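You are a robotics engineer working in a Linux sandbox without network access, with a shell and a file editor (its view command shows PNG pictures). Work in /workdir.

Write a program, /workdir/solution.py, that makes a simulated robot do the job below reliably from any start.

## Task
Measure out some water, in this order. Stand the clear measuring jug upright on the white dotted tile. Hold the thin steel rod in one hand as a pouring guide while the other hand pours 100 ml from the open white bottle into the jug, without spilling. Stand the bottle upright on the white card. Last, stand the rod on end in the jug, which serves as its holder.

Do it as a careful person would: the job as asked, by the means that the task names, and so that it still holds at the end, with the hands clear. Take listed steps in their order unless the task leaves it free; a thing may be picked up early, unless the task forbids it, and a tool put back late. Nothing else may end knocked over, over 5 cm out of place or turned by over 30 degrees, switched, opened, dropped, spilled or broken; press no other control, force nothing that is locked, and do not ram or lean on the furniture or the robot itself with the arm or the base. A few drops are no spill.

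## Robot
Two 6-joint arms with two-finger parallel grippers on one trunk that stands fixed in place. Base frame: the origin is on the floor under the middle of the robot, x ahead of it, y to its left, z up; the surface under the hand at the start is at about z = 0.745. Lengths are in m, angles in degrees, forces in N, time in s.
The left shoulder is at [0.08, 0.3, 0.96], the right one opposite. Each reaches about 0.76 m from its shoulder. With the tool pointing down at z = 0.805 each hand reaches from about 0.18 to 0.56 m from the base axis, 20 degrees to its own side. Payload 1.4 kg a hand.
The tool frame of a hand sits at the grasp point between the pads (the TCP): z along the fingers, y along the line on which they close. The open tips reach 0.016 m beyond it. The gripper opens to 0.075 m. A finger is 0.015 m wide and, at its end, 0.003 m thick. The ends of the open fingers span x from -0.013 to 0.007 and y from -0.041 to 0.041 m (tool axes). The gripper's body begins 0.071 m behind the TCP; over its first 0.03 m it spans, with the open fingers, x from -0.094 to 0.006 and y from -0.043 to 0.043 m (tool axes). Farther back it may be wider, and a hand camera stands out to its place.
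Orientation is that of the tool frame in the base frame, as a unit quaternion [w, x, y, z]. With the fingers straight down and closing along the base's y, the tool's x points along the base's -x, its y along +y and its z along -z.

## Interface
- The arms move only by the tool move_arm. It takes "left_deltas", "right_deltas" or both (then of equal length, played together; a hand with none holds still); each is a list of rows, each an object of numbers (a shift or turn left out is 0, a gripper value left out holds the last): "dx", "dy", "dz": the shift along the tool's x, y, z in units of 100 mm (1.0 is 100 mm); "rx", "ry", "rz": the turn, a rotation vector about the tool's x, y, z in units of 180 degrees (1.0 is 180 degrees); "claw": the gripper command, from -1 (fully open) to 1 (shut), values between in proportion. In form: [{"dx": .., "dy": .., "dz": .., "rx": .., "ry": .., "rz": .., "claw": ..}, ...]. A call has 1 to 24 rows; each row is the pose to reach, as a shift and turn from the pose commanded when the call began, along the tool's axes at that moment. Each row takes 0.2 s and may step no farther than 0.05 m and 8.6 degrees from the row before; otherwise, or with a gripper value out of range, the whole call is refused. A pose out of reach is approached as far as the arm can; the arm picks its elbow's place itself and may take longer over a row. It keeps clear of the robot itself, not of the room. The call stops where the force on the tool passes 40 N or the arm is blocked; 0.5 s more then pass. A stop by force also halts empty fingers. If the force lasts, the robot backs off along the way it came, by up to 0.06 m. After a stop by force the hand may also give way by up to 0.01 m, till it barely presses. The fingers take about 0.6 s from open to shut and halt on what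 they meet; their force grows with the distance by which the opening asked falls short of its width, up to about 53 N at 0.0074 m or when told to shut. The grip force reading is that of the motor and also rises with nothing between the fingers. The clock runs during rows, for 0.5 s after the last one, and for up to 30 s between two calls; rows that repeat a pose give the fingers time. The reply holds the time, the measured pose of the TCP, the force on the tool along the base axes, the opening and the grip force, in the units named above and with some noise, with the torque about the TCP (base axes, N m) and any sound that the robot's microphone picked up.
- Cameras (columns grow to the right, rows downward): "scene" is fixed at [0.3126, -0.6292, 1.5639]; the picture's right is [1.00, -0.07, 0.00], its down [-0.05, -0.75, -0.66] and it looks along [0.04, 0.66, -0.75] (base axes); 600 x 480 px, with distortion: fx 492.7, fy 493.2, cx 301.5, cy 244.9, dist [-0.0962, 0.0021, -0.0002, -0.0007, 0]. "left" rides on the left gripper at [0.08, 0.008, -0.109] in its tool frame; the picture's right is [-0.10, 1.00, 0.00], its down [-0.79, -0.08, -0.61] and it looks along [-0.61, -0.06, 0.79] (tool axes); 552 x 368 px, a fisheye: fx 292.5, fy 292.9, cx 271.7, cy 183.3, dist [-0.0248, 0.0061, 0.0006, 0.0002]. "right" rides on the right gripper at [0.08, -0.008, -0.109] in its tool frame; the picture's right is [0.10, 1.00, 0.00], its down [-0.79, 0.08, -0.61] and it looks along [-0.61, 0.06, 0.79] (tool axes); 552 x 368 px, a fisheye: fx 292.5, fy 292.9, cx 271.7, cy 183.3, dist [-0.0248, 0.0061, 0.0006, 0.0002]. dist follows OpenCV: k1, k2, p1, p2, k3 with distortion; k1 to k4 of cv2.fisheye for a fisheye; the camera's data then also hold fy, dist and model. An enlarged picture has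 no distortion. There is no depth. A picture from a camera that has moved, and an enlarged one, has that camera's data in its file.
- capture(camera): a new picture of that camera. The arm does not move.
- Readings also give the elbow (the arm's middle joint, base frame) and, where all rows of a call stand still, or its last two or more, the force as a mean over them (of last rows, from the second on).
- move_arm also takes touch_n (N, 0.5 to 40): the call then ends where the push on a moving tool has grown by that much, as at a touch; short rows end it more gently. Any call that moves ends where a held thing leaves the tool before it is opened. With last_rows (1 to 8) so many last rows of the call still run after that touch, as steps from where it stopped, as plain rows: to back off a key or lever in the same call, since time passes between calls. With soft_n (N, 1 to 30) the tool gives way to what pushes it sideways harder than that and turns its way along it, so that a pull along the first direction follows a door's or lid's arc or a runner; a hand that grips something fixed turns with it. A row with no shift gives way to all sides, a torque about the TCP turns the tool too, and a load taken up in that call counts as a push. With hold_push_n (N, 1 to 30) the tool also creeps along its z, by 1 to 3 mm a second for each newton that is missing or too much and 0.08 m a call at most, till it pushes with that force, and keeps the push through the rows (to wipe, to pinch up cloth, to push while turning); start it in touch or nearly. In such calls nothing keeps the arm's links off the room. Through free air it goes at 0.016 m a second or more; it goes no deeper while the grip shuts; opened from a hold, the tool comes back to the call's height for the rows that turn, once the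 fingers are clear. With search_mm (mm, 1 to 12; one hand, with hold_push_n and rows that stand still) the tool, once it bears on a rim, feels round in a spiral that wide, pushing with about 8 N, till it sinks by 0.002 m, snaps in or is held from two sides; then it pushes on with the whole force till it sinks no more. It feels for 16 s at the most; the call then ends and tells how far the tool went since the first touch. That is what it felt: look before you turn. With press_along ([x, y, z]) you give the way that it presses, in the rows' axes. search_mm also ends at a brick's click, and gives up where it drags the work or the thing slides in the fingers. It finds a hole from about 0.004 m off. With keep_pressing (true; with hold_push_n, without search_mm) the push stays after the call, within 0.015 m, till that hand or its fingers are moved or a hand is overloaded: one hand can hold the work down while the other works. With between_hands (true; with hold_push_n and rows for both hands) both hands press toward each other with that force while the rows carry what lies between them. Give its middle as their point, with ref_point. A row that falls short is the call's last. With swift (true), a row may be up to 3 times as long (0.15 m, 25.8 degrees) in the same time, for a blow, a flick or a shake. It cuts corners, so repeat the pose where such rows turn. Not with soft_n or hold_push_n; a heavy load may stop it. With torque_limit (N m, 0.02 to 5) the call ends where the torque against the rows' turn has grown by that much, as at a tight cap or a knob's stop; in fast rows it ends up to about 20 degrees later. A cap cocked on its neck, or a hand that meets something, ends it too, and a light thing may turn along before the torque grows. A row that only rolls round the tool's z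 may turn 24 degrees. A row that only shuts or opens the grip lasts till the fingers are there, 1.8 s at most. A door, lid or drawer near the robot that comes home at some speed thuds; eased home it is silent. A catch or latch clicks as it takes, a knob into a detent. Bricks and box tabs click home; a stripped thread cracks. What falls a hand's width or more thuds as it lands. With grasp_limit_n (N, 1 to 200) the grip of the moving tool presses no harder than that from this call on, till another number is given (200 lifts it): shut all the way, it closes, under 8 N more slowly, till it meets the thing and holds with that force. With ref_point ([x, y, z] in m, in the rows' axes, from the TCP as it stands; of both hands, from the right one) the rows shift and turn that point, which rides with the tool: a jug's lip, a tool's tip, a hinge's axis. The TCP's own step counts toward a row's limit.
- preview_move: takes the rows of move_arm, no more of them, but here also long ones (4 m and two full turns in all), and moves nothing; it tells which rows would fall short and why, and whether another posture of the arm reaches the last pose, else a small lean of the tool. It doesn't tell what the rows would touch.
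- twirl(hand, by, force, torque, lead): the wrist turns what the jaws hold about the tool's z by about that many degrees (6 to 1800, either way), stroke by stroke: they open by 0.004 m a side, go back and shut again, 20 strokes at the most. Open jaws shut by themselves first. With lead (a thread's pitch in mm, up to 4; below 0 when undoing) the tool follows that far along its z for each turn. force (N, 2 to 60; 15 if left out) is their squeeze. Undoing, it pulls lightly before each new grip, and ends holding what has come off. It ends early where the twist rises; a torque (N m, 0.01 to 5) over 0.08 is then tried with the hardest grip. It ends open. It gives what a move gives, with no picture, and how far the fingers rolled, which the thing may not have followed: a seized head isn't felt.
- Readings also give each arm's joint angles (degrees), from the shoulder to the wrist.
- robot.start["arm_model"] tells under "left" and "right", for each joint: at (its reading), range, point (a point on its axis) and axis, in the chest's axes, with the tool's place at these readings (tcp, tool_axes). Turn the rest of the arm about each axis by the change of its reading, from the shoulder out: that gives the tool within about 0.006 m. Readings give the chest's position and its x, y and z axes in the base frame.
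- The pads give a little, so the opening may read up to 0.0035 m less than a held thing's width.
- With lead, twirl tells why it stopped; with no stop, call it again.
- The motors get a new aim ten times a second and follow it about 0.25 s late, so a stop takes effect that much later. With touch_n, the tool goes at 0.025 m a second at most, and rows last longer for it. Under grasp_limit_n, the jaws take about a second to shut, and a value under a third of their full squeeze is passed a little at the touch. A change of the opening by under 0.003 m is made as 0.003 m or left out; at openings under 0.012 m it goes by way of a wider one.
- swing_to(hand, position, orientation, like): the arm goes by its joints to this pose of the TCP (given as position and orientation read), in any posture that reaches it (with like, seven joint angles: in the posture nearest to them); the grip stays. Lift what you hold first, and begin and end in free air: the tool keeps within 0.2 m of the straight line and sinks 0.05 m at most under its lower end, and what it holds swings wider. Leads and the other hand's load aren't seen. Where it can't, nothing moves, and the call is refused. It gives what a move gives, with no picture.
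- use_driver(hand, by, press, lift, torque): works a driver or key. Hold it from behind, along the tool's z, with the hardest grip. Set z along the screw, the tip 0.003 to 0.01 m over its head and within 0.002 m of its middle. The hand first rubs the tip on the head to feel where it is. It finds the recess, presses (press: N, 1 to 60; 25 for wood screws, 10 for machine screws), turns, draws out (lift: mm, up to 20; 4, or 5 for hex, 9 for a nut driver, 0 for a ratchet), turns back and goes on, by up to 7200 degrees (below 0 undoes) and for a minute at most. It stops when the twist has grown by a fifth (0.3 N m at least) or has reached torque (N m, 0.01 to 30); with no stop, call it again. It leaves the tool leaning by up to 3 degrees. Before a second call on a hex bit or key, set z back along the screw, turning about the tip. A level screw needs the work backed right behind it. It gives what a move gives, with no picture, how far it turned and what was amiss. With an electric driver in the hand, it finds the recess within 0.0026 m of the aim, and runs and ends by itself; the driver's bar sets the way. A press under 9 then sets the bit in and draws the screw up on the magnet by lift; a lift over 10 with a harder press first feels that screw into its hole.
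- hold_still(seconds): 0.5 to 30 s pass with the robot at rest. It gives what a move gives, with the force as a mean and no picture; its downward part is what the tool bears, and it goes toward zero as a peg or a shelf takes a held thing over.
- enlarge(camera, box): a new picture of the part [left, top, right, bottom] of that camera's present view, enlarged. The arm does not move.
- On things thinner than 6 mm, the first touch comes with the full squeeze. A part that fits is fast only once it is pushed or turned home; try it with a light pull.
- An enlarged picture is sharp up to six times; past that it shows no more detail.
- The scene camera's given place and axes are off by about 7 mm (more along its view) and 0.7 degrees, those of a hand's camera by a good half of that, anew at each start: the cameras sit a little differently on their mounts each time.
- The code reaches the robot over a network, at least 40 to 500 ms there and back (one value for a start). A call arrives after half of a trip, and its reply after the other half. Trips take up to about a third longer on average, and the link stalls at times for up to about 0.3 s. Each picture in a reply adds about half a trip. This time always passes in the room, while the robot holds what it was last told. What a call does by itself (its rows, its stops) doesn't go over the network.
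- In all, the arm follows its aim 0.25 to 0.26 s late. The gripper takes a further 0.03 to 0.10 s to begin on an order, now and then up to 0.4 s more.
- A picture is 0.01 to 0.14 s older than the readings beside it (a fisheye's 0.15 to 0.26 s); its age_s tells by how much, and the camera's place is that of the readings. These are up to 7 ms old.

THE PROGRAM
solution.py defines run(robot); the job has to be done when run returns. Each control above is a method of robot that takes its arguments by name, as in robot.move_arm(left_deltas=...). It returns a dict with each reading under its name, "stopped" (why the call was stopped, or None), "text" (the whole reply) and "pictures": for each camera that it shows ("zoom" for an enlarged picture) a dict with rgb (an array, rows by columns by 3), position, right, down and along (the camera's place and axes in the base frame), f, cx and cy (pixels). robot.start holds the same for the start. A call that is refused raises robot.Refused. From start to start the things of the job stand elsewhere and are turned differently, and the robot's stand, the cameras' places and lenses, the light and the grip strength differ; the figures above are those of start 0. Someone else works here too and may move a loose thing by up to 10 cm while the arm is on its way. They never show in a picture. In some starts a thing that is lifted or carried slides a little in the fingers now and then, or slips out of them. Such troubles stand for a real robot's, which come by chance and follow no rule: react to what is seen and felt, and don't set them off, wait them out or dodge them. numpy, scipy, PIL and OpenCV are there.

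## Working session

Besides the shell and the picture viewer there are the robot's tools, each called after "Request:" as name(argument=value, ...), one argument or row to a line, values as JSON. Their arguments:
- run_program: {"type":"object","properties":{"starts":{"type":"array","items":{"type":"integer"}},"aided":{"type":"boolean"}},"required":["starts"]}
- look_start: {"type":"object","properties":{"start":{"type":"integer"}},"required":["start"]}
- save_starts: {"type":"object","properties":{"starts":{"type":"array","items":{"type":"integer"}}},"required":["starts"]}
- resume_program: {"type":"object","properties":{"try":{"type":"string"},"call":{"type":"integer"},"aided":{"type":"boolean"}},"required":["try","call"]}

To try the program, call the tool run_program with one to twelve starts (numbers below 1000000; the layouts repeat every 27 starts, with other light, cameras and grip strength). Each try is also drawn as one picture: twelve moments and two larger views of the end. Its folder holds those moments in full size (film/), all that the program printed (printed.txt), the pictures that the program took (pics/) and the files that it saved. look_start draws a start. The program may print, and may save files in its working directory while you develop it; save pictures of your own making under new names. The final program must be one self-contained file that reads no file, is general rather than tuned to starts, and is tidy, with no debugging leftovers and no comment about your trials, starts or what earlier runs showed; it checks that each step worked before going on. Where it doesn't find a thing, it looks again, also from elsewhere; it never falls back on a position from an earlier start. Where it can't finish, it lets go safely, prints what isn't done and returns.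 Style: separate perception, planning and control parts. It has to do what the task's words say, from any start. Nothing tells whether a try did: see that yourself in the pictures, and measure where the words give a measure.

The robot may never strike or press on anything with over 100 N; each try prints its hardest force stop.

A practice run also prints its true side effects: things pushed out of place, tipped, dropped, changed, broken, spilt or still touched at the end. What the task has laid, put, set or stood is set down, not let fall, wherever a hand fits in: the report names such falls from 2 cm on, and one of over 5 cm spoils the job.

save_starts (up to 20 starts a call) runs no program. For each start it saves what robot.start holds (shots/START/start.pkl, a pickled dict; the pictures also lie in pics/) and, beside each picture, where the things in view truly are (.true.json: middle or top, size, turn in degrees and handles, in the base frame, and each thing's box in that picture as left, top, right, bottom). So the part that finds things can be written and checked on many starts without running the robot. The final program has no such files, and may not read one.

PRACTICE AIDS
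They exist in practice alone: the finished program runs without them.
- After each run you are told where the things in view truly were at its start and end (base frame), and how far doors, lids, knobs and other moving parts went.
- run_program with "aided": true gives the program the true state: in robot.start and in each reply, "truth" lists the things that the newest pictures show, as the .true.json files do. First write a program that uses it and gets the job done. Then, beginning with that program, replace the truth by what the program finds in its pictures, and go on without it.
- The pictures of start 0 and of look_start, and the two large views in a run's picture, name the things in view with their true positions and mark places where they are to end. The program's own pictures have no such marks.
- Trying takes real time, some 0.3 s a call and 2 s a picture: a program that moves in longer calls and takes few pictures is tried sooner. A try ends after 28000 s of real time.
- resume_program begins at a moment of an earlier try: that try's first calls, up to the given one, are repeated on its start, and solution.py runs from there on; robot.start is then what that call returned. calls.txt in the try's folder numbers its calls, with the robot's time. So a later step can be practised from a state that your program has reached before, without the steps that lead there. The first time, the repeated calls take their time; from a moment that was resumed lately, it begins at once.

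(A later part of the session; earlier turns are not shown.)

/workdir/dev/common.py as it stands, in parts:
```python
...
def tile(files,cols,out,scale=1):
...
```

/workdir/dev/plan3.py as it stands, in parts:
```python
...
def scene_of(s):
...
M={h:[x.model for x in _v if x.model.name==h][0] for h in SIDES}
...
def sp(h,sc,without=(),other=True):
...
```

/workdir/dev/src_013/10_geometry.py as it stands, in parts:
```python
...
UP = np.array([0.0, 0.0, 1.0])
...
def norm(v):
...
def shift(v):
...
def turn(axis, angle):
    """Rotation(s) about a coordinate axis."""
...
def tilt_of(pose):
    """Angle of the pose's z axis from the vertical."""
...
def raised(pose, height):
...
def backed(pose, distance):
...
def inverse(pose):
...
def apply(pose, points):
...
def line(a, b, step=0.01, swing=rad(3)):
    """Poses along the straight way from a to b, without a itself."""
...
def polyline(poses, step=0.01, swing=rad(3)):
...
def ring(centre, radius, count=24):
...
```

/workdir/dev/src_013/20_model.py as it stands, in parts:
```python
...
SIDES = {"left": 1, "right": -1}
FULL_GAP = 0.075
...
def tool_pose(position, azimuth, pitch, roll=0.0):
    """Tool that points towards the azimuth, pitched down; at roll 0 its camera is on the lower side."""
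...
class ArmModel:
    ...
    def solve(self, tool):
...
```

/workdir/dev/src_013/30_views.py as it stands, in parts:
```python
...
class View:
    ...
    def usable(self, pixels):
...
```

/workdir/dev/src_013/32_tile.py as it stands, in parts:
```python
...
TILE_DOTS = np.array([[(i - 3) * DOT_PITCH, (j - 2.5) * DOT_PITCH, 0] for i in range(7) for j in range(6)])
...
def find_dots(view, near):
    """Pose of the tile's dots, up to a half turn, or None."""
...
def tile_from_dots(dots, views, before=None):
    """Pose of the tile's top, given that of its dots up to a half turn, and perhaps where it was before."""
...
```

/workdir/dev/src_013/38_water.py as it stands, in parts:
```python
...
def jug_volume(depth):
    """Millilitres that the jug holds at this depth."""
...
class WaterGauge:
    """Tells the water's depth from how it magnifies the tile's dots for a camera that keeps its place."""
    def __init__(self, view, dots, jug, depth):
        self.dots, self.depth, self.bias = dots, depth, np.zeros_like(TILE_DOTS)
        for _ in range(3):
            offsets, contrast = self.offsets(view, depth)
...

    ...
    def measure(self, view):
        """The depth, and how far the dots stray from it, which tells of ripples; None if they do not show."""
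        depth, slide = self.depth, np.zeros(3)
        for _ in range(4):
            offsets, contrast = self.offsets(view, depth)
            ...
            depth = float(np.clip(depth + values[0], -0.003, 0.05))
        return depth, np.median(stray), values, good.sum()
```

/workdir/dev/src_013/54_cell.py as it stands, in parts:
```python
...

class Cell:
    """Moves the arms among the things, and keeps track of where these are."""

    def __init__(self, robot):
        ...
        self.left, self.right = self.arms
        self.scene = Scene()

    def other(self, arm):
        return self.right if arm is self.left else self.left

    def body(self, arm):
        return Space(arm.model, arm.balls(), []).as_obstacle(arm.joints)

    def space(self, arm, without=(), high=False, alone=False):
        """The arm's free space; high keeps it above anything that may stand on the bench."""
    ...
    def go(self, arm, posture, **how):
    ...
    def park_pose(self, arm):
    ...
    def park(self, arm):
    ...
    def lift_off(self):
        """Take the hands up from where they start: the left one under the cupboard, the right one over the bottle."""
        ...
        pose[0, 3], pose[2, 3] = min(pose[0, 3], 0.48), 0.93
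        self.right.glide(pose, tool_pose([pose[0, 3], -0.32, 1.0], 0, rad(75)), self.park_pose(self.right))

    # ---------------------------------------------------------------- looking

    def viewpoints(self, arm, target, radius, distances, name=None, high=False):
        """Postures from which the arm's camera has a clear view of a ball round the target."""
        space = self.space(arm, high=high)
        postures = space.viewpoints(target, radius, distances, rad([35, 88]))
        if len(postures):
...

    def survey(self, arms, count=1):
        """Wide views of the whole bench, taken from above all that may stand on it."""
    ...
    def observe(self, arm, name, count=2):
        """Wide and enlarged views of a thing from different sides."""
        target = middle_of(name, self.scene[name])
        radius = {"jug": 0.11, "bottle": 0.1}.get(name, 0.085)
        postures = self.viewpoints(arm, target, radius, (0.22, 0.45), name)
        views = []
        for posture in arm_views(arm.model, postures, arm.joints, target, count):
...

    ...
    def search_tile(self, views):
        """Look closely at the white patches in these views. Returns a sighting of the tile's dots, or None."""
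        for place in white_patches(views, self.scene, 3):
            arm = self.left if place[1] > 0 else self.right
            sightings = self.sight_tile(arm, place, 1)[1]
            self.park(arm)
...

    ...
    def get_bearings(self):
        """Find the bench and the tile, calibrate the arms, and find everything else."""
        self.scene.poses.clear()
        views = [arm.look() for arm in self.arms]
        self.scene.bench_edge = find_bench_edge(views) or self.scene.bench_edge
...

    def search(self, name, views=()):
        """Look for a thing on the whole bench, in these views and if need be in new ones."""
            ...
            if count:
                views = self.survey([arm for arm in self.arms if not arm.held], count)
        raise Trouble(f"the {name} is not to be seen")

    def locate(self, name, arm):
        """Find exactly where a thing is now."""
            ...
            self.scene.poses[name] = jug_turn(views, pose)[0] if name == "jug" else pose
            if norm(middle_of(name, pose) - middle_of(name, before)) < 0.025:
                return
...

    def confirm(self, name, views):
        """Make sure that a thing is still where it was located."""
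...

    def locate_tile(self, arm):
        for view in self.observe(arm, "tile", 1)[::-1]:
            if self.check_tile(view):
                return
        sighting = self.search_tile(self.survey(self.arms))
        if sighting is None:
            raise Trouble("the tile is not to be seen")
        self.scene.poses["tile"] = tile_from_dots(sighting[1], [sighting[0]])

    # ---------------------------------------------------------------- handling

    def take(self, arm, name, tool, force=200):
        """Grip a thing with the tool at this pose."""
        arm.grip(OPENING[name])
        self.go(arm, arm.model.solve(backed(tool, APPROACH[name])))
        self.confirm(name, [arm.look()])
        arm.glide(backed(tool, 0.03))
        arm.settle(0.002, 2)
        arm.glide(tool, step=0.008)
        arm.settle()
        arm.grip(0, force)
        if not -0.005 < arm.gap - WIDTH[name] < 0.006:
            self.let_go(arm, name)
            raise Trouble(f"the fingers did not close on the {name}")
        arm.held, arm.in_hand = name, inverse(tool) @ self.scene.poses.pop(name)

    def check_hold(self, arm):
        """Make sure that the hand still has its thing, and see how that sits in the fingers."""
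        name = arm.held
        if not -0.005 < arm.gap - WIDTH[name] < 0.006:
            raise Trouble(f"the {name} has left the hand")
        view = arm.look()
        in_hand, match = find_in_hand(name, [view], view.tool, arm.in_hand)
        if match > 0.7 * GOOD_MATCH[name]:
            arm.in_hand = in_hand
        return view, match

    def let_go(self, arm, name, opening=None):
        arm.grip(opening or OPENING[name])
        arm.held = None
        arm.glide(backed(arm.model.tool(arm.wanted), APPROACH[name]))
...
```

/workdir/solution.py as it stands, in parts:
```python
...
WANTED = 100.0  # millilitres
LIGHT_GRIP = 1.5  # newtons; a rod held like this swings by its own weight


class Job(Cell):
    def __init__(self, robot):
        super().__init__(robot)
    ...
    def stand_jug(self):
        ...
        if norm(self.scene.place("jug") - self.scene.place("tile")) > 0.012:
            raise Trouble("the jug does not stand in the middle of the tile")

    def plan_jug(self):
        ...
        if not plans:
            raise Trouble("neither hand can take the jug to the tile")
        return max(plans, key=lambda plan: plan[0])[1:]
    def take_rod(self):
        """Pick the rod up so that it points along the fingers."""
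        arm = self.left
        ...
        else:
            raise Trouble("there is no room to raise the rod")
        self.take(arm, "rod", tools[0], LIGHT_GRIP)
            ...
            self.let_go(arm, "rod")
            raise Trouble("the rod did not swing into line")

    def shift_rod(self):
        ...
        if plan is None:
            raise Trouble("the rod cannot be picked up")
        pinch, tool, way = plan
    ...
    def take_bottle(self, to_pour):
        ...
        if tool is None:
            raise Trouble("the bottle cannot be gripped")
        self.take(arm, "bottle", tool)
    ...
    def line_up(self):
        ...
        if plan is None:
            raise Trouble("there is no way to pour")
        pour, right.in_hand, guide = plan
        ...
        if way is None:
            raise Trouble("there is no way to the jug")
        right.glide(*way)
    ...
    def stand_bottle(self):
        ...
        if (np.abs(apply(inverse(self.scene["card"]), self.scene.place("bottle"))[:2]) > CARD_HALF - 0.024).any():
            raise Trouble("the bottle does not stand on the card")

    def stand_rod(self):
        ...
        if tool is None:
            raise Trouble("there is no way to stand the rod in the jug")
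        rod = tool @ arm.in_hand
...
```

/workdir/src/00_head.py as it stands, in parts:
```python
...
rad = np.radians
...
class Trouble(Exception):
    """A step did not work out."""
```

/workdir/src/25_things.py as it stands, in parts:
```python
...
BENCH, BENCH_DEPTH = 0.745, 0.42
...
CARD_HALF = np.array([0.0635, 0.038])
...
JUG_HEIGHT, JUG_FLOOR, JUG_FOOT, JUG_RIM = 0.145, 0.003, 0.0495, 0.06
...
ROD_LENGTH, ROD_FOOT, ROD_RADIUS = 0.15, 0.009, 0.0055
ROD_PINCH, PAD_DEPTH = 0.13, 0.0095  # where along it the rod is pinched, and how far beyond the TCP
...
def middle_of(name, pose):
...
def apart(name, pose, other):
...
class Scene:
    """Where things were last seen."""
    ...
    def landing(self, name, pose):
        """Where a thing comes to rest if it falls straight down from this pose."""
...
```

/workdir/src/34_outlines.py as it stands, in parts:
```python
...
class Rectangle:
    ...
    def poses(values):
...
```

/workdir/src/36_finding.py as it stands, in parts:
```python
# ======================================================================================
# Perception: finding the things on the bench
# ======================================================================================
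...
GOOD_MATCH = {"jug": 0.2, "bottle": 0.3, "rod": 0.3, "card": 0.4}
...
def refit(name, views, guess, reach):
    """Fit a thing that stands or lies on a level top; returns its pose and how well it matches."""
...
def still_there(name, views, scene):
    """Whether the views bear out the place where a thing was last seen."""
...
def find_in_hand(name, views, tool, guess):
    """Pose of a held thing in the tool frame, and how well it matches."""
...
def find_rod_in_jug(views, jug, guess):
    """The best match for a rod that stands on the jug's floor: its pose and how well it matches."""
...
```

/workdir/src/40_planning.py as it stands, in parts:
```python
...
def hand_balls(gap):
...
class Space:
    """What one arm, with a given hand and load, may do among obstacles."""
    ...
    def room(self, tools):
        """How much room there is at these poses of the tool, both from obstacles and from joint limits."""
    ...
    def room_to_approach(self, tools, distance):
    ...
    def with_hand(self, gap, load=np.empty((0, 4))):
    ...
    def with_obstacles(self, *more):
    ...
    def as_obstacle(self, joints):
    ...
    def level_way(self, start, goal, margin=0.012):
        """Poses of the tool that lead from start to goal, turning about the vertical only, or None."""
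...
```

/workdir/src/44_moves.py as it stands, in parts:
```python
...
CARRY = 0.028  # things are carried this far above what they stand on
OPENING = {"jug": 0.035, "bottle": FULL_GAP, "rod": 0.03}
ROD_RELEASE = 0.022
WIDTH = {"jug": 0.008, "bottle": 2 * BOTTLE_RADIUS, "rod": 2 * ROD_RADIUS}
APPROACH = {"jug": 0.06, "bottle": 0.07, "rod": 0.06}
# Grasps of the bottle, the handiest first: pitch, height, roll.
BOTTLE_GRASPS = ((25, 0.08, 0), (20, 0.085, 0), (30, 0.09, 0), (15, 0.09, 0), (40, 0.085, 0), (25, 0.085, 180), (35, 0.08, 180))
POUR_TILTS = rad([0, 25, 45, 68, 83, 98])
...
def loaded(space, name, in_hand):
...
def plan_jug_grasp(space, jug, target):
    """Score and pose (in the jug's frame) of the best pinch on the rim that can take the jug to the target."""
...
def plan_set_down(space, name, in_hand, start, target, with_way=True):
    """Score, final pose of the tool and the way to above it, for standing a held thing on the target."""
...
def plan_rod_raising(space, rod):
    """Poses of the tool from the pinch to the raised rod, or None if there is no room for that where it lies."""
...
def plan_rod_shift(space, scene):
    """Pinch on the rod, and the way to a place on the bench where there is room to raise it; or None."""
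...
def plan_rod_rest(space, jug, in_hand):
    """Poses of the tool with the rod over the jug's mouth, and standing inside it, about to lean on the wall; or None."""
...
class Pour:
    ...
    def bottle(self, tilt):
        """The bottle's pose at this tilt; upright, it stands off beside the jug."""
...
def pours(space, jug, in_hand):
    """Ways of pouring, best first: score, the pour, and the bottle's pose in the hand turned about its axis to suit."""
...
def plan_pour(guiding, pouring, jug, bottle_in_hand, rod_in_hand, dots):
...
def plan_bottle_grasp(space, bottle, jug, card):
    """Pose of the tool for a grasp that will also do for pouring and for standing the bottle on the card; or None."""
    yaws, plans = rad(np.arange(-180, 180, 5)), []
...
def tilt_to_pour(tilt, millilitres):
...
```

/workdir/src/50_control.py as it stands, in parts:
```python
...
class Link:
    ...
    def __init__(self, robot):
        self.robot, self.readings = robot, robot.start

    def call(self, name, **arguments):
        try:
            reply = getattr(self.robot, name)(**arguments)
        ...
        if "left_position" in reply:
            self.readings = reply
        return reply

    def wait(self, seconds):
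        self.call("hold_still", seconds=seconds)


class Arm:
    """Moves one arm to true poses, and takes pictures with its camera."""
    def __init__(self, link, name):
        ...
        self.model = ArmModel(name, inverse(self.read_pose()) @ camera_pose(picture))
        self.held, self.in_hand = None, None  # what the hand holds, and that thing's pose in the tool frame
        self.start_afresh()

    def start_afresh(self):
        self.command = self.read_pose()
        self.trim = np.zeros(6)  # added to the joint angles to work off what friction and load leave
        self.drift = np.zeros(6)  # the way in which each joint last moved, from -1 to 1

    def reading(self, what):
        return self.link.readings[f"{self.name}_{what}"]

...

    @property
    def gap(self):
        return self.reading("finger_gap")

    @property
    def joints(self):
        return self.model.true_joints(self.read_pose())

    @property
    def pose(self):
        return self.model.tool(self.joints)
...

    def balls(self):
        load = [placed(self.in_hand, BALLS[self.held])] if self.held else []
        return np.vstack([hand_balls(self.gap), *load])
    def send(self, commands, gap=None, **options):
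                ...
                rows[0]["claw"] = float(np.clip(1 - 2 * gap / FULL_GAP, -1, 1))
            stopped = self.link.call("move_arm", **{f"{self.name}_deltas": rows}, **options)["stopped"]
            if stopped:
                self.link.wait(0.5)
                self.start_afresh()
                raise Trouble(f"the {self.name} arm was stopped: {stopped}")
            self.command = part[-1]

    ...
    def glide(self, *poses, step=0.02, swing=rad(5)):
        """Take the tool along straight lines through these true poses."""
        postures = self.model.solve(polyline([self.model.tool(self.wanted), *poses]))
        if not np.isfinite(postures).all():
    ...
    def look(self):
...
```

```bash
cd /workdir && python3 - <<'E'
def sub(p,a,b):
    s=open(p).read();assert s.count(a)==1,(p,a,s.count(a));open(p,'w').write(s.replace(a,b))
p='src/50_control.py'
sub(p,'''        self.robot, self.readings = robot, robot.start

''','''        self.robot, self.readings = robot, robot.start
        self.on_stop = []

''')
sub(p,'''            self.readings = reply
        return reply
''','''            self.readings = reply
        if reply.get("stopped"):
            self.readings = self.robot.hold_still(seconds=0.5)
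            for notify in self.on_stop:
                notify(reply["stopped"])
            raise Trouble(f"{name} {reply['stopped']}")
        return reply
''')
sub(p,'''        self.held, self.in_hand = None, None  # what the hand holds, and that thing's pose in the tool frame
        self.start_afresh()
''','''        self.held, self.in_hand = None, None  # what the hand holds, and that thing's pose in the tool frame
        self.slipped = False
        self.start_afresh()
        link.on_stop.append(self.note_stop)

    def note_stop(self, reason):
        if f"{self.name} hand" in reason or not any(f"{name} hand" in reason for name in SIDES):
            self.slipped |= "left the tool" in reason
            self.start_afresh()
''')
sub(p,'''    def balls(self):
''','''    @property
    def aim(self):
        return self.model.tool(self.wanted)

    def has(self, name):
        """Whether the fingers are closed to the width of this thing."""
        return not self.slipped and -0.005 < self.gap - WIDTH[name] < 0.006

    def balls(self):
''')
sub(p,'''            stopped = self.link.call("move_arm", **{f"{self.name}_deltas": rows}, **options)["stopped"]
            if stopped:
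                self.link.wait(0.5)
                self.start_afresh()
                raise Trouble(f"the {self.name} arm was stopped: {stopped}")
''','''            self.link.call("move_arm", **{f"{self.name}_deltas": rows}, **options)
''')
sub(p,'polyline([self.model.tool(self.wanted), *poses])','polyline([self.aim, *poses])')

p='src/54_cell.py'
sub(p,'''        self.scene = Scene()

''','''        self.scene = Scene()
        self.taken_from = {}

''')
sub(p,'''    def viewpoints(self, arm, target, radius, distances, name=None, high=False):''','''    def viewpoints(self, arm, target, radius, distances, name=None, high=False, elevations=(35, 88)):''')
sub(p,'rad([35, 88])','rad(elevations)')
sub(p,'''        target = middle_of(name, self.scene[name])
        radius = {"jug": 0.11, "bottle": 0.1}.get(name, 0.085)
        postures = self.viewpoints(arm, target, radius, (0.22, 0.45), name)
''','''        other = self.other(arm)
        held = other.held == name
        target = middle_of(name, other.pose @ other.in_hand if held else self.scene[name])
        radius = {"jug": 0.11, "bottle": 0.1}.get(name, 0.085)
        postures = self.viewpoints(arm, target, radius, (0.22, 0.45), name, elevations=(0, 30) if held else (35, 88))
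''')
sub(p,"if norm(middle_of(name, pose) - middle_of(name, before)) < 0.025:","if apart(name, pose, before) < 0.025:")
s=open(p).read();i=s.index('    def confirm(')
s=s[:i]+'''    def locate_tile(self, arm):
        before = self.scene["tile"]
        for _ in range(3):
            for view in self.observe(arm, "tile", 1)[::-1]:
                dots = find_dots(view, before[:3, 3])
                if dots is not None:
                    self.scene.poses["tile"] = tile_from_dots(dots, [view], before)
                    return
        sighting = self.search_tile(self.survey(self.free_arms()))
        if sighting is None:
            raise Trouble("the tile is not to be seen")
        self.scene.poses["tile"] = tile_from_dots(sighting[1], [sighting[0]])

    # ---------------------------------------------------------------- handling

    def take(self, arm, name, tool, force=200):
        """Grip a thing with the tool at this pose."""
        pose, ready = self.scene[name], arm.model.solve(backed(tool, APPROACH[name]))
        arm.grip(OPENING[name])
        self.go(arm, ready)
        if not still_there(name, [arm.look()], self.scene):
            self.locate(name, arm)
            if apart(name, self.scene[name], pose) > 0.004:
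                raise Trouble(f"the {name} is no longer where it was")
            self.go(arm, ready)
        arm.glide(backed(tool, 0.03))
        arm.settle(0.002, 2)
        arm.glide(tool, step=0.008)
        arm.settle()
        self.taken_from[name] = self.scene.poses.pop(name)
        arm.held, arm.in_hand = name, inverse(tool) @ pose
        arm.grip(0, force)
        if not arm.has(name):
            raise Trouble(f"the fingers did not close on the {name}")

    def check_hold(self, arm, views=()):
        """Make sure that the hand still has its thing, and see how that sits in the fingers. Returns the match."""
        own = arm.look()
        if not arm.has(arm.held):
            raise Trouble(f"the {arm.held} has left the hand")
        in_hand, match = find_in_hand(arm.held, [own, *views], own.tool, arm.in_hand)
        if match > 0.7 * GOOD_MATCH[arm.held]:
            arm.in_hand = in_hand
        return match

    def lift(self, arm):
        arm.glide(raised(arm.aim, CARRY), step=0.01)
        return self.check_hold(arm)

    def carry(self, arm, place):
        """Take the held thing upright to above this place. Returns the pose that it is to have there."""
        plan = plan_set_down(self.space(arm), arm.held, arm.in_hand, arm.aim, place)
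        if plan is None:
            raise Trouble(f"there is no way to carry the {arm.held} to its place")
        arm.glide(*plan[2])
        return plan[1] @ arm.in_hand

    def set_down(self, arm, pose, opening=None):
        """Lower the held thing to where it rests at this pose, and let go of it."""
        tool = pose @ inverse(arm.in_hand)
        arm.glide(raised(tool, 0.008), step=0.012)
        arm.settle()
        arm.glide(raised(tool, -0.002), step=0.003)
        arm.settle(0.0025, 2)
        self.let_go(arm, pose, opening)

    def let_go(self, arm, pose, opening=None):
        """Open the hand and draw it back from its thing, which stays at this pose."""
        name = arm.held
        arm.held, arm.slipped, self.scene.poses[name] = None, False, pose
        arm.grip(opening or OPENING[name])
        away = backed(arm.aim, APPROACH[name])
        arm.glide(away if np.isfinite(arm.model.solve(away)).all() else raised(arm.aim, 0.02))

    def put_back(self, arm):
        """Return the held thing to where it was taken from."""
        pose = self.taken_from[arm.held]
        if arm.held != "rod":
            return self.set_down(arm, self.carry(arm, pose[:3, 3]))
        tools = plan_rod_raising(self.space(arm), pose)
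        if tools is None or tilt_of(arm.in_hand) < rad(120):
            self.go(arm, arm.model.solve(raised(pose @ inverse(arm.in_hand), CARRY)))
            return self.set_down(arm, pose)
        self.go(arm, arm.model.solve(raised(tools[-1], CARRY)))
        arm.glide(tools[-1], step=0.01)
        arm.grip(0, LIGHT_GRIP)
        arm.glide(*tools[::-1], step=0.012, swing=rad(4))
        self.let_go(arm, pose)

    def recover(self):
        """After trouble: see what the hands still hold, and draw back from what they have lost."""
        for arm in self.arms:
            if arm.held and not arm.slipped:
                arm.grip(0)
            if arm.held and not arm.has(arm.held):
                self.let_go(arm, self.scene.landing(arm.held, arm.pose @ arm.in_hand))
            arm.slipped = False
        for arm in self.free_arms():
            self.park(arm)


'''
s=s.replace('''    def body(self, arm):''','''    def free_arms(self):
        return [arm for arm in self.arms if not arm.held]

    def body(self, arm):''').replace('self.survey([arm for arm in self.arms if not arm.held], count)','self.survey(self.free_arms(), count)')
s=s.replace('''class Cell:
''','''LIGHT_GRIP = 1.5  # newtons; a rod held like this swings by its own weight


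class Cell:
''').replace('''            arm = self.left if place[1] > 0 else self.right
''','''            arm = max(self.free_arms(), key=lambda arm: SIDES[arm.name] * place[1])
''')
open(p,'w').write(s)

p='src/38_water.py'
sub(p,'''        self.dots, self.depth, self.bias = dots, depth, np.zeros_like(TILE_DOTS)
''','''        self.dots, self.bias = dots, np.zeros_like(TILE_DOTS)
        self.depth = self.first_depth = depth
        self.zeros = [0.0]  # what it showed, beyond the first depth, while no water had run
''')
sub(p,'''        depth, slide = self.depth, np.zeros(3)
''','''        depth = self.depth
''')
sub(p,'''        return depth, np.median(stray), values, good.sum()
''','''        self.depth = depth
        return depth, np.median(stray)

    def level(self, readings, patient):
        """The depth that these readings agree on; None if it is worth waiting for the water to calm down."""
        depths, strays = np.array(readings[-4:]).T
        calm, rise = strays < 0.00003, depths[-1] - self.first_depth
        if calm.all() and abs(rise) < 0.001:
            self.zeros.append(rise)
        elif patient and not (calm.sum() == 4 and np.ptp(depths) < 0.0008):
            return None
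        return float(np.median(depths) - np.median(self.zeros))
''')
E
cat > src/60_task.py <<'E'
# ======================================================================================
# The job
# ======================================================================================

WANTED = 100.0  # millilitres
READY_TILT = rad(50)  # no water runs yet
TRIES = 5


class Job(Cell):
    def __init__(self, robot):
        super().__init__(robot)
        self.depth = 0.0  # of the water in the jug
        self.tilt = READY_TILT  # the most that the bottle has been tipped
        self.steps = {self.get_bearings: "finding the things",
                      self.stand_jug: "standing the jug on the tile",
                      self.pour_water: "pouring the water along the rod",
                      self.stand_bottle: "standing the bottle on the card",
                      self.stand_rod: "standing the rod in the jug"}
        self.done = set()

    def work(self):
        """Do the steps in their order, each till it has worked or has gone wrong too often."""
        failures, troubled = dict.fromkeys(self.steps, 0), False
        while len(self.done) < len(self.steps) and max(failures.values()) < TRIES:
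            step = next(step for step in self.steps if step not in self.done)
            try:
                if troubled:
                    self.recover()
                troubled = False
                step()
                self.done.add(step)
            except Trouble as trouble:
                print(f"Trouble in {self.steps[step]}: {trouble}.")
                failures[step] += 1
                troubled = True

    def finish(self):
        """Put down whatever is still in hand, and tell what is not done."""
        for arm in self.arms[::-1] * 2:
            try:
                self.recover()
                if arm.held:
                    self.put_back(arm)
                self.park(arm)
            except Trouble as trouble:
                print(f"Trouble in clearing the {arm.name} hand: {trouble}.")
        for step, words in self.steps.items():
            if step not in self.done:
                print(f"Not done: {words}.")
        print(f"The jug holds about {jug_volume(self.depth):.0f} ml.")

    # ---------------------------------------------------------------- the jug

    def plan_jug(self):
        """The arm that is to move the jug, and its grasp."""
        plans = [(plan_jug_grasp(self.space(arm, ["jug"], alone=True), self.scene["jug"], self.scene.place("tile")), arm)
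                 for arm in self.arms]
        plans = [(plan[0] + 0.3 * (arm is self.left), arm, plan[1]) for plan, arm in plans if plan]
        if not plans:
            raise Trouble("neither hand can take the jug to the tile")
        return max(plans, key=lambda plan: plan[0])[1:]

    def take_jug(self):
        if "jug" not in self.scene.poses:
            self.search("jug")
        looker = self.plan_jug()[0]
        self.locate("jug", looker)
        arm, grasp = self.plan_jug()
        self.park(self.other(arm))
        self.take(arm, "jug", self.scene["jug"] @ grasp)
        self.lift(arm)
        return arm

    def jug_off_tile(self):
        return norm(self.scene.place("jug") - self.scene.place("tile"))

    def stand_jug(self):
        for arm in self.arms:
            if arm.held not in (None, "jug"):
                self.put_back(arm)
                self.park(arm)
        arm = next((arm for arm in self.arms if arm.held), None) or self.take_jug()
        helper, place = self.other(arm), self.scene.place("tile")
        pose = self.carry(arm, place)
        self.locate_tile(helper)
        self.park(helper)
        if norm(self.scene.place("tile") - place) > 0.008:
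            raise Trouble("the tile has been moved")
        self.check_hold(arm)
        self.set_down(arm, pose)
        self.locate("jug", arm)
        self.park(arm)
        if self.jug_off_tile() > 0.012:
            raise Trouble("the jug does not stand in the middle of the tile")

    def check_jug(self, arm):
        """Make sure that the jug still stands on the tile."""
        self.locate("jug", arm)
        if self.jug_off_tile() > 0.018:
            self.done.discard(self.stand_jug)
            raise Trouble("the jug no longer stands on the tile")

    # ---------------------------------------------------------------- the pouring

    def take_rod(self):
        """Pick the rod up so that it points along the fingers."""
        arm = self.left
        for _ in range(3):
            self.locate("rod", arm)
            tools = plan_rod_raising(self.space(arm, ["rod"]), self.scene["rod"])
            if tools is not None:
                break
            self.shift_rod()
        else:
            raise Trouble("there is no room to raise the rod")
        self.take(arm, "rod", tools[0], LIGHT_GRIP)
        arm.in_hand = ROD_IN_LINE
        arm.glide(*tools[1:], step=0.012, swing=rad(4))
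        arm.settle(0.002, 2)
        arm.grip(0)
        if self.lift(arm) < GOOD_MATCH["rod"] or tilt_of(arm.in_hand) < rad(160):
            self.put_back(arm)
            raise Trouble("the rod did not swing into line")

    def shift_rod(self):
        arm = self.left
        plan = plan_rod_shift(self.space(arm, ["rod"]), self.scene)
        if plan is None:
            raise Trouble("the rod cannot be picked up")
        pinch, tool, way = plan
        self.take(arm, "rod", pinch)
        arm.glide(raised(pinch, CARRY), *way)
        self.set_down(arm, raised(tool, 0.002) @ arm.in_hand)

    def holds_rod_in_line(self):
        if self.left.held and tilt_of(self.left.in_hand) < rad(120):
            self.put_back(self.left)
        return bool(self.left.held)

    def take_bottle(self, to_pour):
        arm = self.right
        self.locate("card", arm)
        self.locate("bottle", arm)
        tool = plan_bottle_grasp(self.space(arm, ["bottle"]), self.scene["bottle"], self.scene["jug"] if to_pour else None,
                                 self.scene.place("card"))
        if tool is None:
            raise Trouble("the bottle cannot be gripped")
        self.take(arm, "bottle", tool)
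        self.lift(arm)

    def line_up(self):
        """Bring the rod into the jug's mouth and the bottle beside the jug. Returns the pour."""
        left, right, jug = self.left, self.right, self.scene["jug"]
        dots = apply(self.scene.dots(), TILE_DOTS)
        plan = plan_pour(self.space(left, alone=True), self.space(right, alone=True), jug, right.in_hand, left.in_hand,
                         dots[norm(dots - jug[:3, 3]) < 0.04])
        if plan is None:
            raise Trouble("there is no way to pour")
        pour, right.in_hand, guide = plan
        rod, ready = guide @ left.in_hand, left.model.solve(backed(guide, ROD_ENTRY))
        self.go(left, ready)
        if not still_there("jug", [left.look()], self.scene):
            self.check_jug(left)
            if apart("jug", self.scene["jug"], jug) > 0.006:
                raise Trouble("the jug has been moved")
            self.go(left, ready)
        way = self.space(right).level_way(right.aim, pour.bottle(0.0) @ inverse(right.in_hand))
        if way is None:
            raise Trouble("there is no way to the jug")
        right.glide(*way)
        self.check_hold(right)
        self.check_hold(left)
        left.glide(rod @ inverse(left.in_hand))
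        left.settle()
        return pour

    def tip(self, pour, tilt):
        arm = self.right
        start = tilt_of(arm.aim @ arm.in_hand)
        arm.glide(*pour.bottle(np.linspace(start, tilt, 2 + int(abs(tilt - start) / rad(3)))[1:]) @ inverse(arm.in_hand), swing=rad(3))

    def read_level(self, gauge, picture):
        """Wait till the water in the jug is calm, and note its depth. Returns whether it could be seen."""
        readings = []
        for count in range(14):
            self.link.wait(2)
            reading = gauge.measure(picture())
            if reading is not None:
                readings.append(reading)
                depth = gauge.level(readings, count < 11)
                if depth is not None:
                    self.depth = depth
                    return True
        return False

    def dose(self, pour):
        """Tip the bottle further by portions, which get smaller as the jug fills."""
        left, right = self.left, self.right
        self.tip(pour, READY_TILT)
        right.settle()
        wide = left.look()
        self.check_hold(right, [wide])

        def picture():
            return left.zoom(wide, ring(self.scene.place("jug"), 0.06))

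        gauge = WaterGauge(picture(), self.scene.dots(), self.scene["jug"], self.depth)
        if gauge.usable.sum() < 10:
            raise Trouble("too few of the tile's dots show through the jug")
        self.tilt = max(READY_TILT, self.tilt - rad(3))
        while self.tilt < POUR_TILTS[-1]:
            if not (left.has("rod") and right.has("bottle")):
                raise Trouble("a hand has lost its hold")
            missing = WANTED - jug_volume(self.depth)
            if missing > 2.5:
                self.tilt = tilt_to_pour(self.tilt, np.clip(0.6 * missing, 3, 35))
                self.tip(pour, self.tilt)
                if self.read_level(gauge, picture):
                    continue
            self.tip(pour, self.tilt - rad(10))
            if not self.read_level(gauge, picture):
                raise Trouble("the water's level is not to be seen")
            if jug_volume(self.depth) > WANTED - 4:
                return
        raise Trouble("the bottle has run dry")

    def pour_water(self):
        if not self.holds_rod_in_line():
            self.take_rod()
        if not self.right.held:
            self.take_bottle(True)
        pour = self.line_up()
        try:
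            self.dose(pour)
        finally:
            self.tip(pour, 0.0)
            self.left.glide(backed(self.left.aim, ROD_ENTRY))

    # ---------------------------------------------------------------- the clearing up

    def stand_bottle(self):
        arm = self.right
        if not arm.held:
            self.take_bottle(False)
        pose = self.carry(arm, self.scene.place("card"))
        self.check_hold(arm)
        self.set_down(arm, pose)
        self.locate("bottle", arm)
        self.locate("card", arm)
        if (np.abs(apply(inverse(self.scene["card"]), self.scene.place("bottle"))[:2]) > CARD_HALF - 0.024).any():
            raise Trouble("the bottle does not stand on the card")

    def rod_stands_in_jug(self):
        for arm in self.arms:
            views = self.observe(arm, "jug", 2)
            self.park(arm)
            if views:
                jug = refit("jug", views, self.scene["jug"], 0.005)[0]
                rod, match = find_rod_in_jug(views, jug, self.scene["rod"])
                if match > GOOD_MATCH["rod"] and norm(rod[:3, 3] - jug[:3, 3]) < JUG_FOOT:
                    self.scene.poses.update(jug=jug, rod=rod)
                    return True
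        return False

    def stand_rod(self):
        arm, helper = self.left, self.right
        if not self.holds_rod_in_line():
            if "rod" in self.scene.poses and self.rod_stands_in_jug():
                return
            self.take_rod()
        self.check_jug(helper)
        self.park(helper)
        self.check_hold(arm)
        plan = plan_rod_rest(self.space(arm), self.scene["jug"], arm.in_hand)
        if plan is None:
            raise Trouble("there is no way to stand the rod in the jug")
        above, inside = np.array(plan) @ arm.in_hand
        self.go(arm, arm.model.solve(plan[0]))
        views = self.observe(helper, "rod", 2)
        self.park(helper)
        self.check_hold(arm, views)
        if apart("rod", plan[0] @ arm.in_hand, above) > 0.012:
            raise Trouble("the rod has slid in the fingers")
        arm.glide(above @ inverse(arm.in_hand))
        arm.settle()
        arm.glide(raised(inside, CARRY) @ inverse(arm.in_hand), step=0.012)
        self.set_down(arm, inside, ROD_RELEASE)
        if not self.rod_stands_in_jug():
            raise Trouble("the rod is not to be seen in the jug")


def run(robot):
    job = Job(robot)
    job.work()
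    job.finish()
E
python3 - <<'E'
def sub(p,a,b):
    s=open(p).read();assert s.count(a)==1,(p,a,s.count(a));open(p,'w').write(s.replace(a,b))
sub('/workdir/src/44_moves.py','ROD_RELEASE = 0.022\n','')
sub('/workdir/src/44_moves.py','''# Grasps of the bottle''','''ROD_IN_LINE = shift([0, 0, PAD_DEPTH + ROD_PINCH]) @ turn(Y, math.pi)  # the rod's pose in the hand that guides
ROD_ENTRY = 0.06  # the rod goes this far along its axis to come to the bottle's lip
ROD_RELEASE = 0.022  # the opening that lets go of it inside the jug
# Grasps of the bottle''')
sub('/workdir/src/54_cell.py','''        self.scene.poses.clear()
''','''        if not self.aloft:
            self.lift_off()
        self.scene.poses.clear()
''')
sub('/workdir/src/54_cell.py','''        self.taken_from = {}
''','''        self.taken_from = {}
        self.aloft = False
''')
sub('/workdir/src/54_cell.py','''rad(75)), self.park_pose(self.right))
''','''rad(75)), self.park_pose(self.right))
        self.aloft = True
''')
E
cat > dev/plan4.py <<'E'
from plan3 import *
def arm_ob(h,tool,gap,name=None,ih=None):
    s=Space(M[h],hand_balls(gap),[]);s=loaded(s,name,ih) if name else s
    return s.as_obstacle(M[h].solve(tool))
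for s in (map(int,sys.argv[1:]) if len(sys.argv)>1 else range(27)):
    sc=scene_of(s);t=time.time();out=[]
    J={h:plan_jug_grasp(sp(h,sc,['jug']),sc['jug'],sc.place('tile')) for h in SIDES}
    h=max(J,key=lambda h:J[h][0]+.3*(h=='left') if J[h] else 0);g=J[h][1];_,tool,way=plan_set_down(sp(h,sc,['jug']),'jug',inverse(g),raised(sc['jug'],CARRY)@g,sc.place('tile'))
    sc.poses['jug']=tool@inverse(g);out+=[h[0]]
    S=sp('left',sc,['rod']);R=plan_rod_raising(S,sc['rod'])
    if R is None:
        Q=plan_rod_shift(S,sc);out+=['shift', 'FAIL' if Q is None else 'ok']
    del sc.poses['rod']
    S=sp('right',sc,['bottle']);T=plan_bottle_grasp(S,sc['bottle'],sc['jug'],sc.place('card'))
    if T is None: print(s,*out,'NO GRASP');continue
    b=inverse(T)@sc.poses.pop('bottle');out+=[f'grasp pitch {np.degrees(math.asin(-T[2,2])):.0f} h {T[2,3]-BENCH:.3f} {"up" if T[2,0]>0 else "dn"}']
    dots=apply(sc.dots(),TILE_DOTS);dots=dots[norm(dots-sc.place('jug'))<.04]
    P=plan_pour(sp('left',sc,[],False),sp('right',sc,[],False),sc['jug'],b,ROD_IN_LINE,dots)
    if P is None: print(s,*out,'NO POUR');continue
    pour,b2,G=P;rod=G@ROD_IN_LINE;out+=[f'bearing {np.degrees(pour.bearing):.0f} slant {np.degrees(tilt_of(rod)):.0f}']
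    L=loaded(sp('left',sc,[],False),'rod',ROD_IN_LINE);out+=[f'entry {L.room(line(G,backed(G,ROD_ENTRY))).min():.3f}']
    S=loaded(sp('right',sc,[],False),'bottle',b2).with_obstacles(arm_ob('left',backed(G,ROD_ENTRY),.011,'rod',ROD_IN_LINE))
    up=pour.bottle(0.)@inverse(b2);w=S.level_way(raised(T,CARRY),up);out+=['way',len(w) if w else 'FAIL']
    Q=plan_set_down(S,'bottle',b2,up,sc.place('card'));out+=['card',f'{Q[0]:.1f} {len(Q[2])}' if Q else 'FAIL']
    sc.poses['bottle']=shift(sc.place('card'))
    Q=plan_rod_rest(sp('left',sc),sc['jug'],ROD_IN_LINE)
    if Q is None: out+=['rest FAIL']
    else:
        a,r=np.array(Q)@ROD_IN_LINE;top=apply(r,[0,0,.143]);out+=[f'rest lean {np.degrees(tilt_of(r)):.0f}/{np.degrees(tilt_of(a)):.0f} gap {JUG_RIM-ROD_RADIUS-norm((top-sc.place("jug"))[:2]):.3f}']
    print(s,*out,f'{time.time()-t:.1f}s',flush=True)
E
cd dev; (python3 plan4.py $(seq 0 13) > /tmp/a.txt 2>&1 &) ; python3 plan4.py $(seq 14 26) > /tmp/b.txt 2>&1; sleep 15; cat /tmp/a.txt /tmp/b.txt
```

```text
0 l grasp pitch 25 h 0.080 dn bearing 130 slant 34 entry 0.015 way 1 card 2.0 1 rest lean 19/19 gap 0.012 12.1s
1 l shift FAIL grasp pitch 25 h 0.080 dn bearing 120 slant 34 entry 0.019 way 1 card 2.0 1 rest lean 19/19 gap 0.012 5.3s
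2 l grasp pitch 25 h 0.080 dn bearing 130 slant 34 entry 0.019 way 2 card 2.0 1 rest lean 24/24 gap 0.024 3.3s
3 l shift ok grasp pitch 25 h 0.080 dn bearing 150 slant 34 entry 0.016 way 1 card 1.9 1 rest lean 19/19 gap 0.012 5.7s
4 l shift ok grasp pitch 40 h 0.085 dn NO POUR
5 l shift ok grasp pitch 25 h 0.080 dn bearing 130 slant 34 entry 0.019 way 1 card 2.0 1 rest lean 19/19 gap 0.012 5.4s
6 l grasp pitch 25 h 0.080 dn bearing 130 slant 34 entry 0.014 way 1 card 2.0 1 rest lean 19/29 gap 0.022 3.4s
7 l shift ok grasp pitch 25 h 0.080 dn bearing 120 slant 34 entry 0.012 way 1 card 2.0 1 rest lean 24/24 gap 0.024 5.1s
8 l grasp pitch 25 h 0.080 dn bearing 110 slant 34 entry 0.019 way 1 card 1.9 1 rest lean 24/34 gap 0.024 2.7s
9 l shift ok grasp pitch 25 h 0.080 dn bearing 140 slant 34 entry 0.019 way 1 card 2.0 1 rest lean 19/19 gap 0.012 5.4s
10 l shift ok grasp pitch 25 h 0.080 dn bearing 120 slant 34 entry 0.019 way 1 card 2.0 1 rest lean 19/19 gap 0.012 5.2s
11 l shift ok grasp pitch 25 h 0.080 dn bearing 130 slant 34 entry 0.019 way 2 card 2.0 1 rest lean 19/29 gap 0.012 4.2s
12 l shift ok grasp pitch 40 h 0.085 dn NO POUR
13 l shift ok grasp pitch 25 h 0.080 dn bearing 130 slant 34 entry 0.017 way 2 card 2.0 1 rest lean 24/24 gap 0.024 4.7s
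14 l grasp pitch 25 h 0.080 dn bearing 130 slant 34 entry 0.019 way 1 card 2.0 1 rest lean 15/15 gap 0.011 5.2s
15 l shift FAIL grasp pitch 25 h 0.080 dn bearing 130 slant 34 entry 0.019 way 1 card 2.0 1 rest lean 15/15 gap 0.015 6.1s
16 l shift ok grasp pitch 40 h 0.085 dn NO POUR
17 l grasp pitch 20 h 0.085 dn bearing 130 slant 34 entry 0.015 way 1 card 2.0 2 rest lean 24/34 gap 0.014 2.8s
18 l shift ok grasp pitch 25 h 0.080 dn bearing 130 slant 34 entry 0.014 way 1 card 2.0 1 rest lean 24/24 gap 0.018 4.8s
19 l grasp pitch 25 h 0.080 dn bearing 130 slant 34 entry 0.019 way 1 card 2.0 1 rest lean 15/15 gap 0.011 4.7s
20 l shift ok grasp pitch 25 h 0.080 dn bearing 130 slant 34 entry 0.016 way 1 card 2.0 1 rest lean 15/15 gap 0.021 6.2s
21 l grasp pitch 25 h 0.080 dn bearing 130 slant 34 entry -0.037 way 1 card 2.0 1 rest FAIL 2.6s
22 l shift ok grasp pitch 25 h 0.080 dn bearing 130 slant 34 entry 0.017 way 1 card 2.0 1 rest lean 15/15 gap 0.021 5.5s
23 l grasp pitch 25 h 0.080 dn bearing 130 slant 34 entry 0.019 way 1 card 1.9 1 rest lean 19/19 gap 0.012 4.0s
24 l shift ok grasp pitch 25 h 0.080 dn bearing 120 slant 34 entry 0.019 way 1 card 2.0 1 rest lean 19/19 gap 0.012 5.9s
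25 l shift ok grasp pitch 25 h 0.080 dn bearing 130 slant 34 entry 0.015 way 1 card 2.0 1 rest lean 15/15 gap 0.011 6.6s
26 l grasp pitch 25 h 0.080 dn bearing 120 slant 34 entry 0.019 way 1 card 2.0 1 rest lean 19/29 gap 0.012 3.3s
```

```bash
cd /workdir/dev && cat > plan5.py <<'E'
from plan3 import *
for s in range(27):
    sc=scene_of(s);print(s,f'edge {sc.bench_edge:.2f}',*[f'{n} {middle_of(n,sc[n])[:2].round(2)}' for n in ('tile','bottle','card','jug','rod','cap')],f"rodyaw {np.degrees(math.atan2(sc['rod'][1,2],sc['rod'][0,2])):.0f}")
for s in (4,12,16):
    sc=scene_of(s);sc.poses['jug']=shift(sc.place('tile'))@turn(Z,rad(150));S=sp('right',sc,['bottle']);yaws=rad(np.arange(-180,180,5))
    for pitch,height,roll in BOTTLE_GRASPS+((30,.1,0),(35,.085,0),(30,.08,0),(10,.1,180),(15,.07,180)):
        g=tool_pose(height*UP,0,rad(pitch),rad(roll));tools=shift(sc.place('bottle'))@turn(Z,yaws)@g
        room=S.with_hand(FULL_GAP).room_to_approach(tools,.07);r0=S.with_hand(FULL_GAP).room_to_approach(tools,.045)
        print(s,pitch,height,roll,f'room {room.max():.3f} short {r0.max():.3f} yaw {np.degrees(yaws[room.argmax()]):.0f} pours',len(pours(S,sc['jug'],inverse(g))))
E
python3 plan5.py
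```

```text
0 edge 0.24 tile [ 0.32 -0.07] bottle [ 0.39 -0.19] card [ 0.52 -0.26] jug [ 0.58 -0.06] rod [0.36 0.17] cap [0.58 0.27] rodyaw 127
1 edge 0.29 tile [ 0.34 -0.  ] bottle [ 0.41 -0.14] card [ 0.59 -0.11] jug [0.59 0.13] rod [0.36 0.14] cap [0.63 0.32] rodyaw -64
2 edge 0.34 tile [ 0.42 -0.06] bottle [ 0.37 -0.21] card [ 0.63 -0.23] jug [0.7  0.14] rod [0.49 0.32] cap [0.68 0.32] rodyaw 129
3 edge 0.19 tile [ 0.26 -0.08] bottle [ 0.39 -0.22] card [ 0.53 -0.2 ] jug [0.47 0.03] rod [0.26 0.28] cap [0.53 0.32] rodyaw 164
4 edge 0.24 tile [ 0.29 -0.02] bottle [ 0.28 -0.23] card [ 0.57 -0.24] jug [ 0.48 -0.05] rod [0.39 0.19] cap [0.58 0.27] rodyaw -70
5 edge 0.24 tile [ 0.34 -0.05] bottle [ 0.48 -0.2 ] card [ 0.59 -0.19] jug [0.57 0.06] rod [0.39 0.29] cap [0.58 0.32] rodyaw 0
6 edge 0.29 tile [ 0.45 -0.06] bottle [ 0.44 -0.22] card [ 0.64 -0.14] jug [0.56 0.15] rod [0.41 0.32] cap [0.63 0.32] rodyaw 113
7 edge 0.24 tile [ 0.38 -0.09] bottle [ 0.39 -0.29] card [ 0.55 -0.26] jug [0.6  0.06] rod [0.33 0.24] cap [0.58 0.27] rodyaw -43
8 edge 0.39 tile [ 0.47 -0.09] bottle [ 0.51 -0.28] card [ 0.76 -0.2 ] jug [0.69 0.06] rod [0.47 0.24] cap [0.73 0.27] rodyaw 145
9 edge 0.29 tile [ 0.36 -0.03] bottle [ 0.36 -0.21] card [ 0.51 -0.22] jug [ 0.65 -0.08] rod [0.48 0.25] cap [0.63 0.27] rodyaw -95
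10 edge 0.29 tile [0.39 0.01] bottle [ 0.37 -0.18] card [ 0.6  -0.07] jug [0.63 0.19] rod [0.41 0.19] cap [0.63 0.37] rodyaw -24
11 edge 0.34 tile [ 0.42 -0.09] bottle [ 0.38 -0.24] card [ 0.61 -0.23] jug [0.68 0.2 ] rod [0.38 0.17] cap [0.68 0.32] rodyaw -114
12 edge 0.24 tile [ 0.38 -0.  ] bottle [ 0.29 -0.25] card [ 0.48 -0.19] jug [0.56 0.06] rod [0.33 0.18] cap [0.58 0.27] rodyaw -180
13 edge 0.24 tile [ 0.39 -0.08] bottle [ 0.38 -0.21] card [ 0.58 -0.26] jug [0.46 0.14] rod [0.34 0.28] cap [0.58 0.27] rodyaw -179
14 edge 0.24 tile [0.33 0.11] bottle [ 0.39 -0.08] card [ 0.58 -0.17] jug [0.55 0.03] rod [0.34 0.29] cap [0.58 0.37] rodyaw -139
15 edge 0.19 tile [0.34 0.03] bottle [ 0.33 -0.12] card [ 0.51 -0.15] jug [0.5  0.13] rod [0.22 0.12] cap [0.53 0.37] rodyaw -96
16 edge 0.19 tile [ 0.3 -0.1] bottle [ 0.3  -0.29] card [ 0.53 -0.27] jug [ 0.47 -0.08] rod [0.38 0.11] cap [0.53 0.27] rodyaw -115
17 edge 0.29 tile [ 0.42 -0.12] bottle [ 0.38 -0.28] card [ 0.56 -0.16] jug [0.64 0.  ] rod [0.42 0.13] cap [0.63 0.27] rodyaw 87
18 edge 0.29 tile [0.45 0.02] bottle [ 0.37 -0.16] card [ 0.58 -0.16] jug [0.64 0.12] rod [0.37 0.18] cap [0.63 0.37] rodyaw -48
19 edge 0.24 tile [0.34 0.04] bottle [ 0.41 -0.24] card [ 0.52 -0.21] jug [0.57 0.15] rod [0.34 0.23] cap [0.58 0.32] rodyaw 108
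20 edge 0.19 tile [0.34 0.05] bottle [ 0.29 -0.17] card [ 0.52 -0.03] jug [0.53 0.22] rod [0.28 0.22] cap [0.53 0.37] rodyaw -106
21 edge 0.29 tile [ 0.48 -0.14] bottle [ 0.5  -0.28] card [ 0.66 -0.22] jug [0.6 0.1] rod [0.46 0.25] cap [0.63 0.27] rodyaw 80
22 edge 0.24 tile [0.39 0.11] bottle [ 0.32 -0.23] card [ 0.49 -0.18] jug [ 0.55 -0.01] rod [0.4  0.27] cap [0.58 0.32] rodyaw 71
23 edge 0.24 tile [ 0.31 -0.03] bottle [ 0.47 -0.16] card [ 0.61 -0.14] jug [0.56 0.14] rod [0.4  0.13] cap [0.58 0.32] rodyaw 101
24 edge 0.29 tile [0.41 0.03] bottle [ 0.37 -0.11] card [ 0.62 -0.08] jug [0.58 0.09] rod [0.5  0.29] cap [0.63 0.32] rodyaw -35
25 edge 0.19 tile [0.32 0.03] bottle [ 0.3  -0.17] card [ 0.48 -0.13] jug [0.52 0.11] rod [0.26 0.24] cap [0.53 0.32] rodyaw -81
26 edge 0.29 tile [ 0.39 -0.11] bottle [ 0.4  -0.24] card [ 0.6  -0.21] jug [0.63 0.08] rod [0.42 0.03] cap [0.63 0.27] rodyaw -179
4 25 0.08 0 room -0.026 short 0.008 yaw 60 pours 30
4 20 0.085 0 room -1.000 short -0.014 yaw -180 pours 30
4 30 0.09 0 room 0.002 short 0.016 yaw 70 pours 30
4 15 0.09 0 room -1.000 short -1.000 yaw -180 pours 29
4 40 0.085 0 room 0.028 short 0.031 yaw 75 pours 24
4 25 0.085 180 room 0.019 short 0.019 yaw 85 pours 22
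4 35 0.08 180 room 0.030 short 0.030 yaw 105 pours 20
4 30 0.1 0 room 0.002 short 0.016 yaw 70 pours 28
4 35 0.085 0 room 0.013 short 0.026 yaw 75 pours 30
4 30 0.08 0 room 0.002 short 0.016 yaw 70 pours 30
4 10 0.1 180 room -0.007 short -0.006 yaw 70 pours 7
4 15 0.07 180 room -0.012 short -0.011 yaw 70 pours 28
12 25 0.08 0 room -0.034 short 0.008 yaw 55 pours 38
12 20 0.085 0 room -1.000 short -0.006 yaw -180 pours 40
12 30 0.09 0 room -0.001 short 0.019 yaw 65 pours 34
12 15 0.09 0 room -1.000 short -1.000 yaw -180 pours 41
12 40 0.085 0 room 0.025 short 0.036 yaw 70 pours 28
12 25 0.085 180 room 0.019 short 0.019 yaw 80 pours 16
12 35 0.08 180 room 0.030 short 0.030 yaw 85 pours 22
12 30 0.1 0 room -0.001 short 0.019 yaw 65 pours 32
12 35 0.085 0 room 0.016 short 0.024 yaw 70 pours 30
12 30 0.08 0 room -0.001 short 0.019 yaw 65 pours 34
12 10 0.1 180 room -0.007 short -0.008 yaw 70 pours 0
12 15 0.07 180 room -0.011 short -0.011 yaw 65 pours 16
16 25 0.08 0 room -0.015 short -0.007 yaw 50 pours 32
16 20 0.085 0 room -1.000 short -0.020 yaw -180 pours 34
16 30 0.09 0 room -0.003 short 0.008 yaw 55 pours 33
16 15 0.09 0 room -1.000 short -0.030 yaw -180 pours 35
16 40 0.085 0 room 0.026 short 0.036 yaw 65 pours 28
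16 25 0.085 180 room 0.019 short 0.019 yaw 80 pours 30
16 35 0.08 180 room 0.030 short 0.030 yaw 80 pours 27
16 30 0.1 0 room -0.003 short 0.008 yaw 55 pours 32
16 35 0.085 0 room 0.011 short 0.025 yaw 60 pours 32
16 30 0.08 0 room -0.003 short 0.008 yaw 55 pours 33
16 10 0.1 180 room -0.006 short -0.007 yaw 60 pours 23
16 15 0.07 180 room -0.012 short -0.012 yaw 60 pours 35
```

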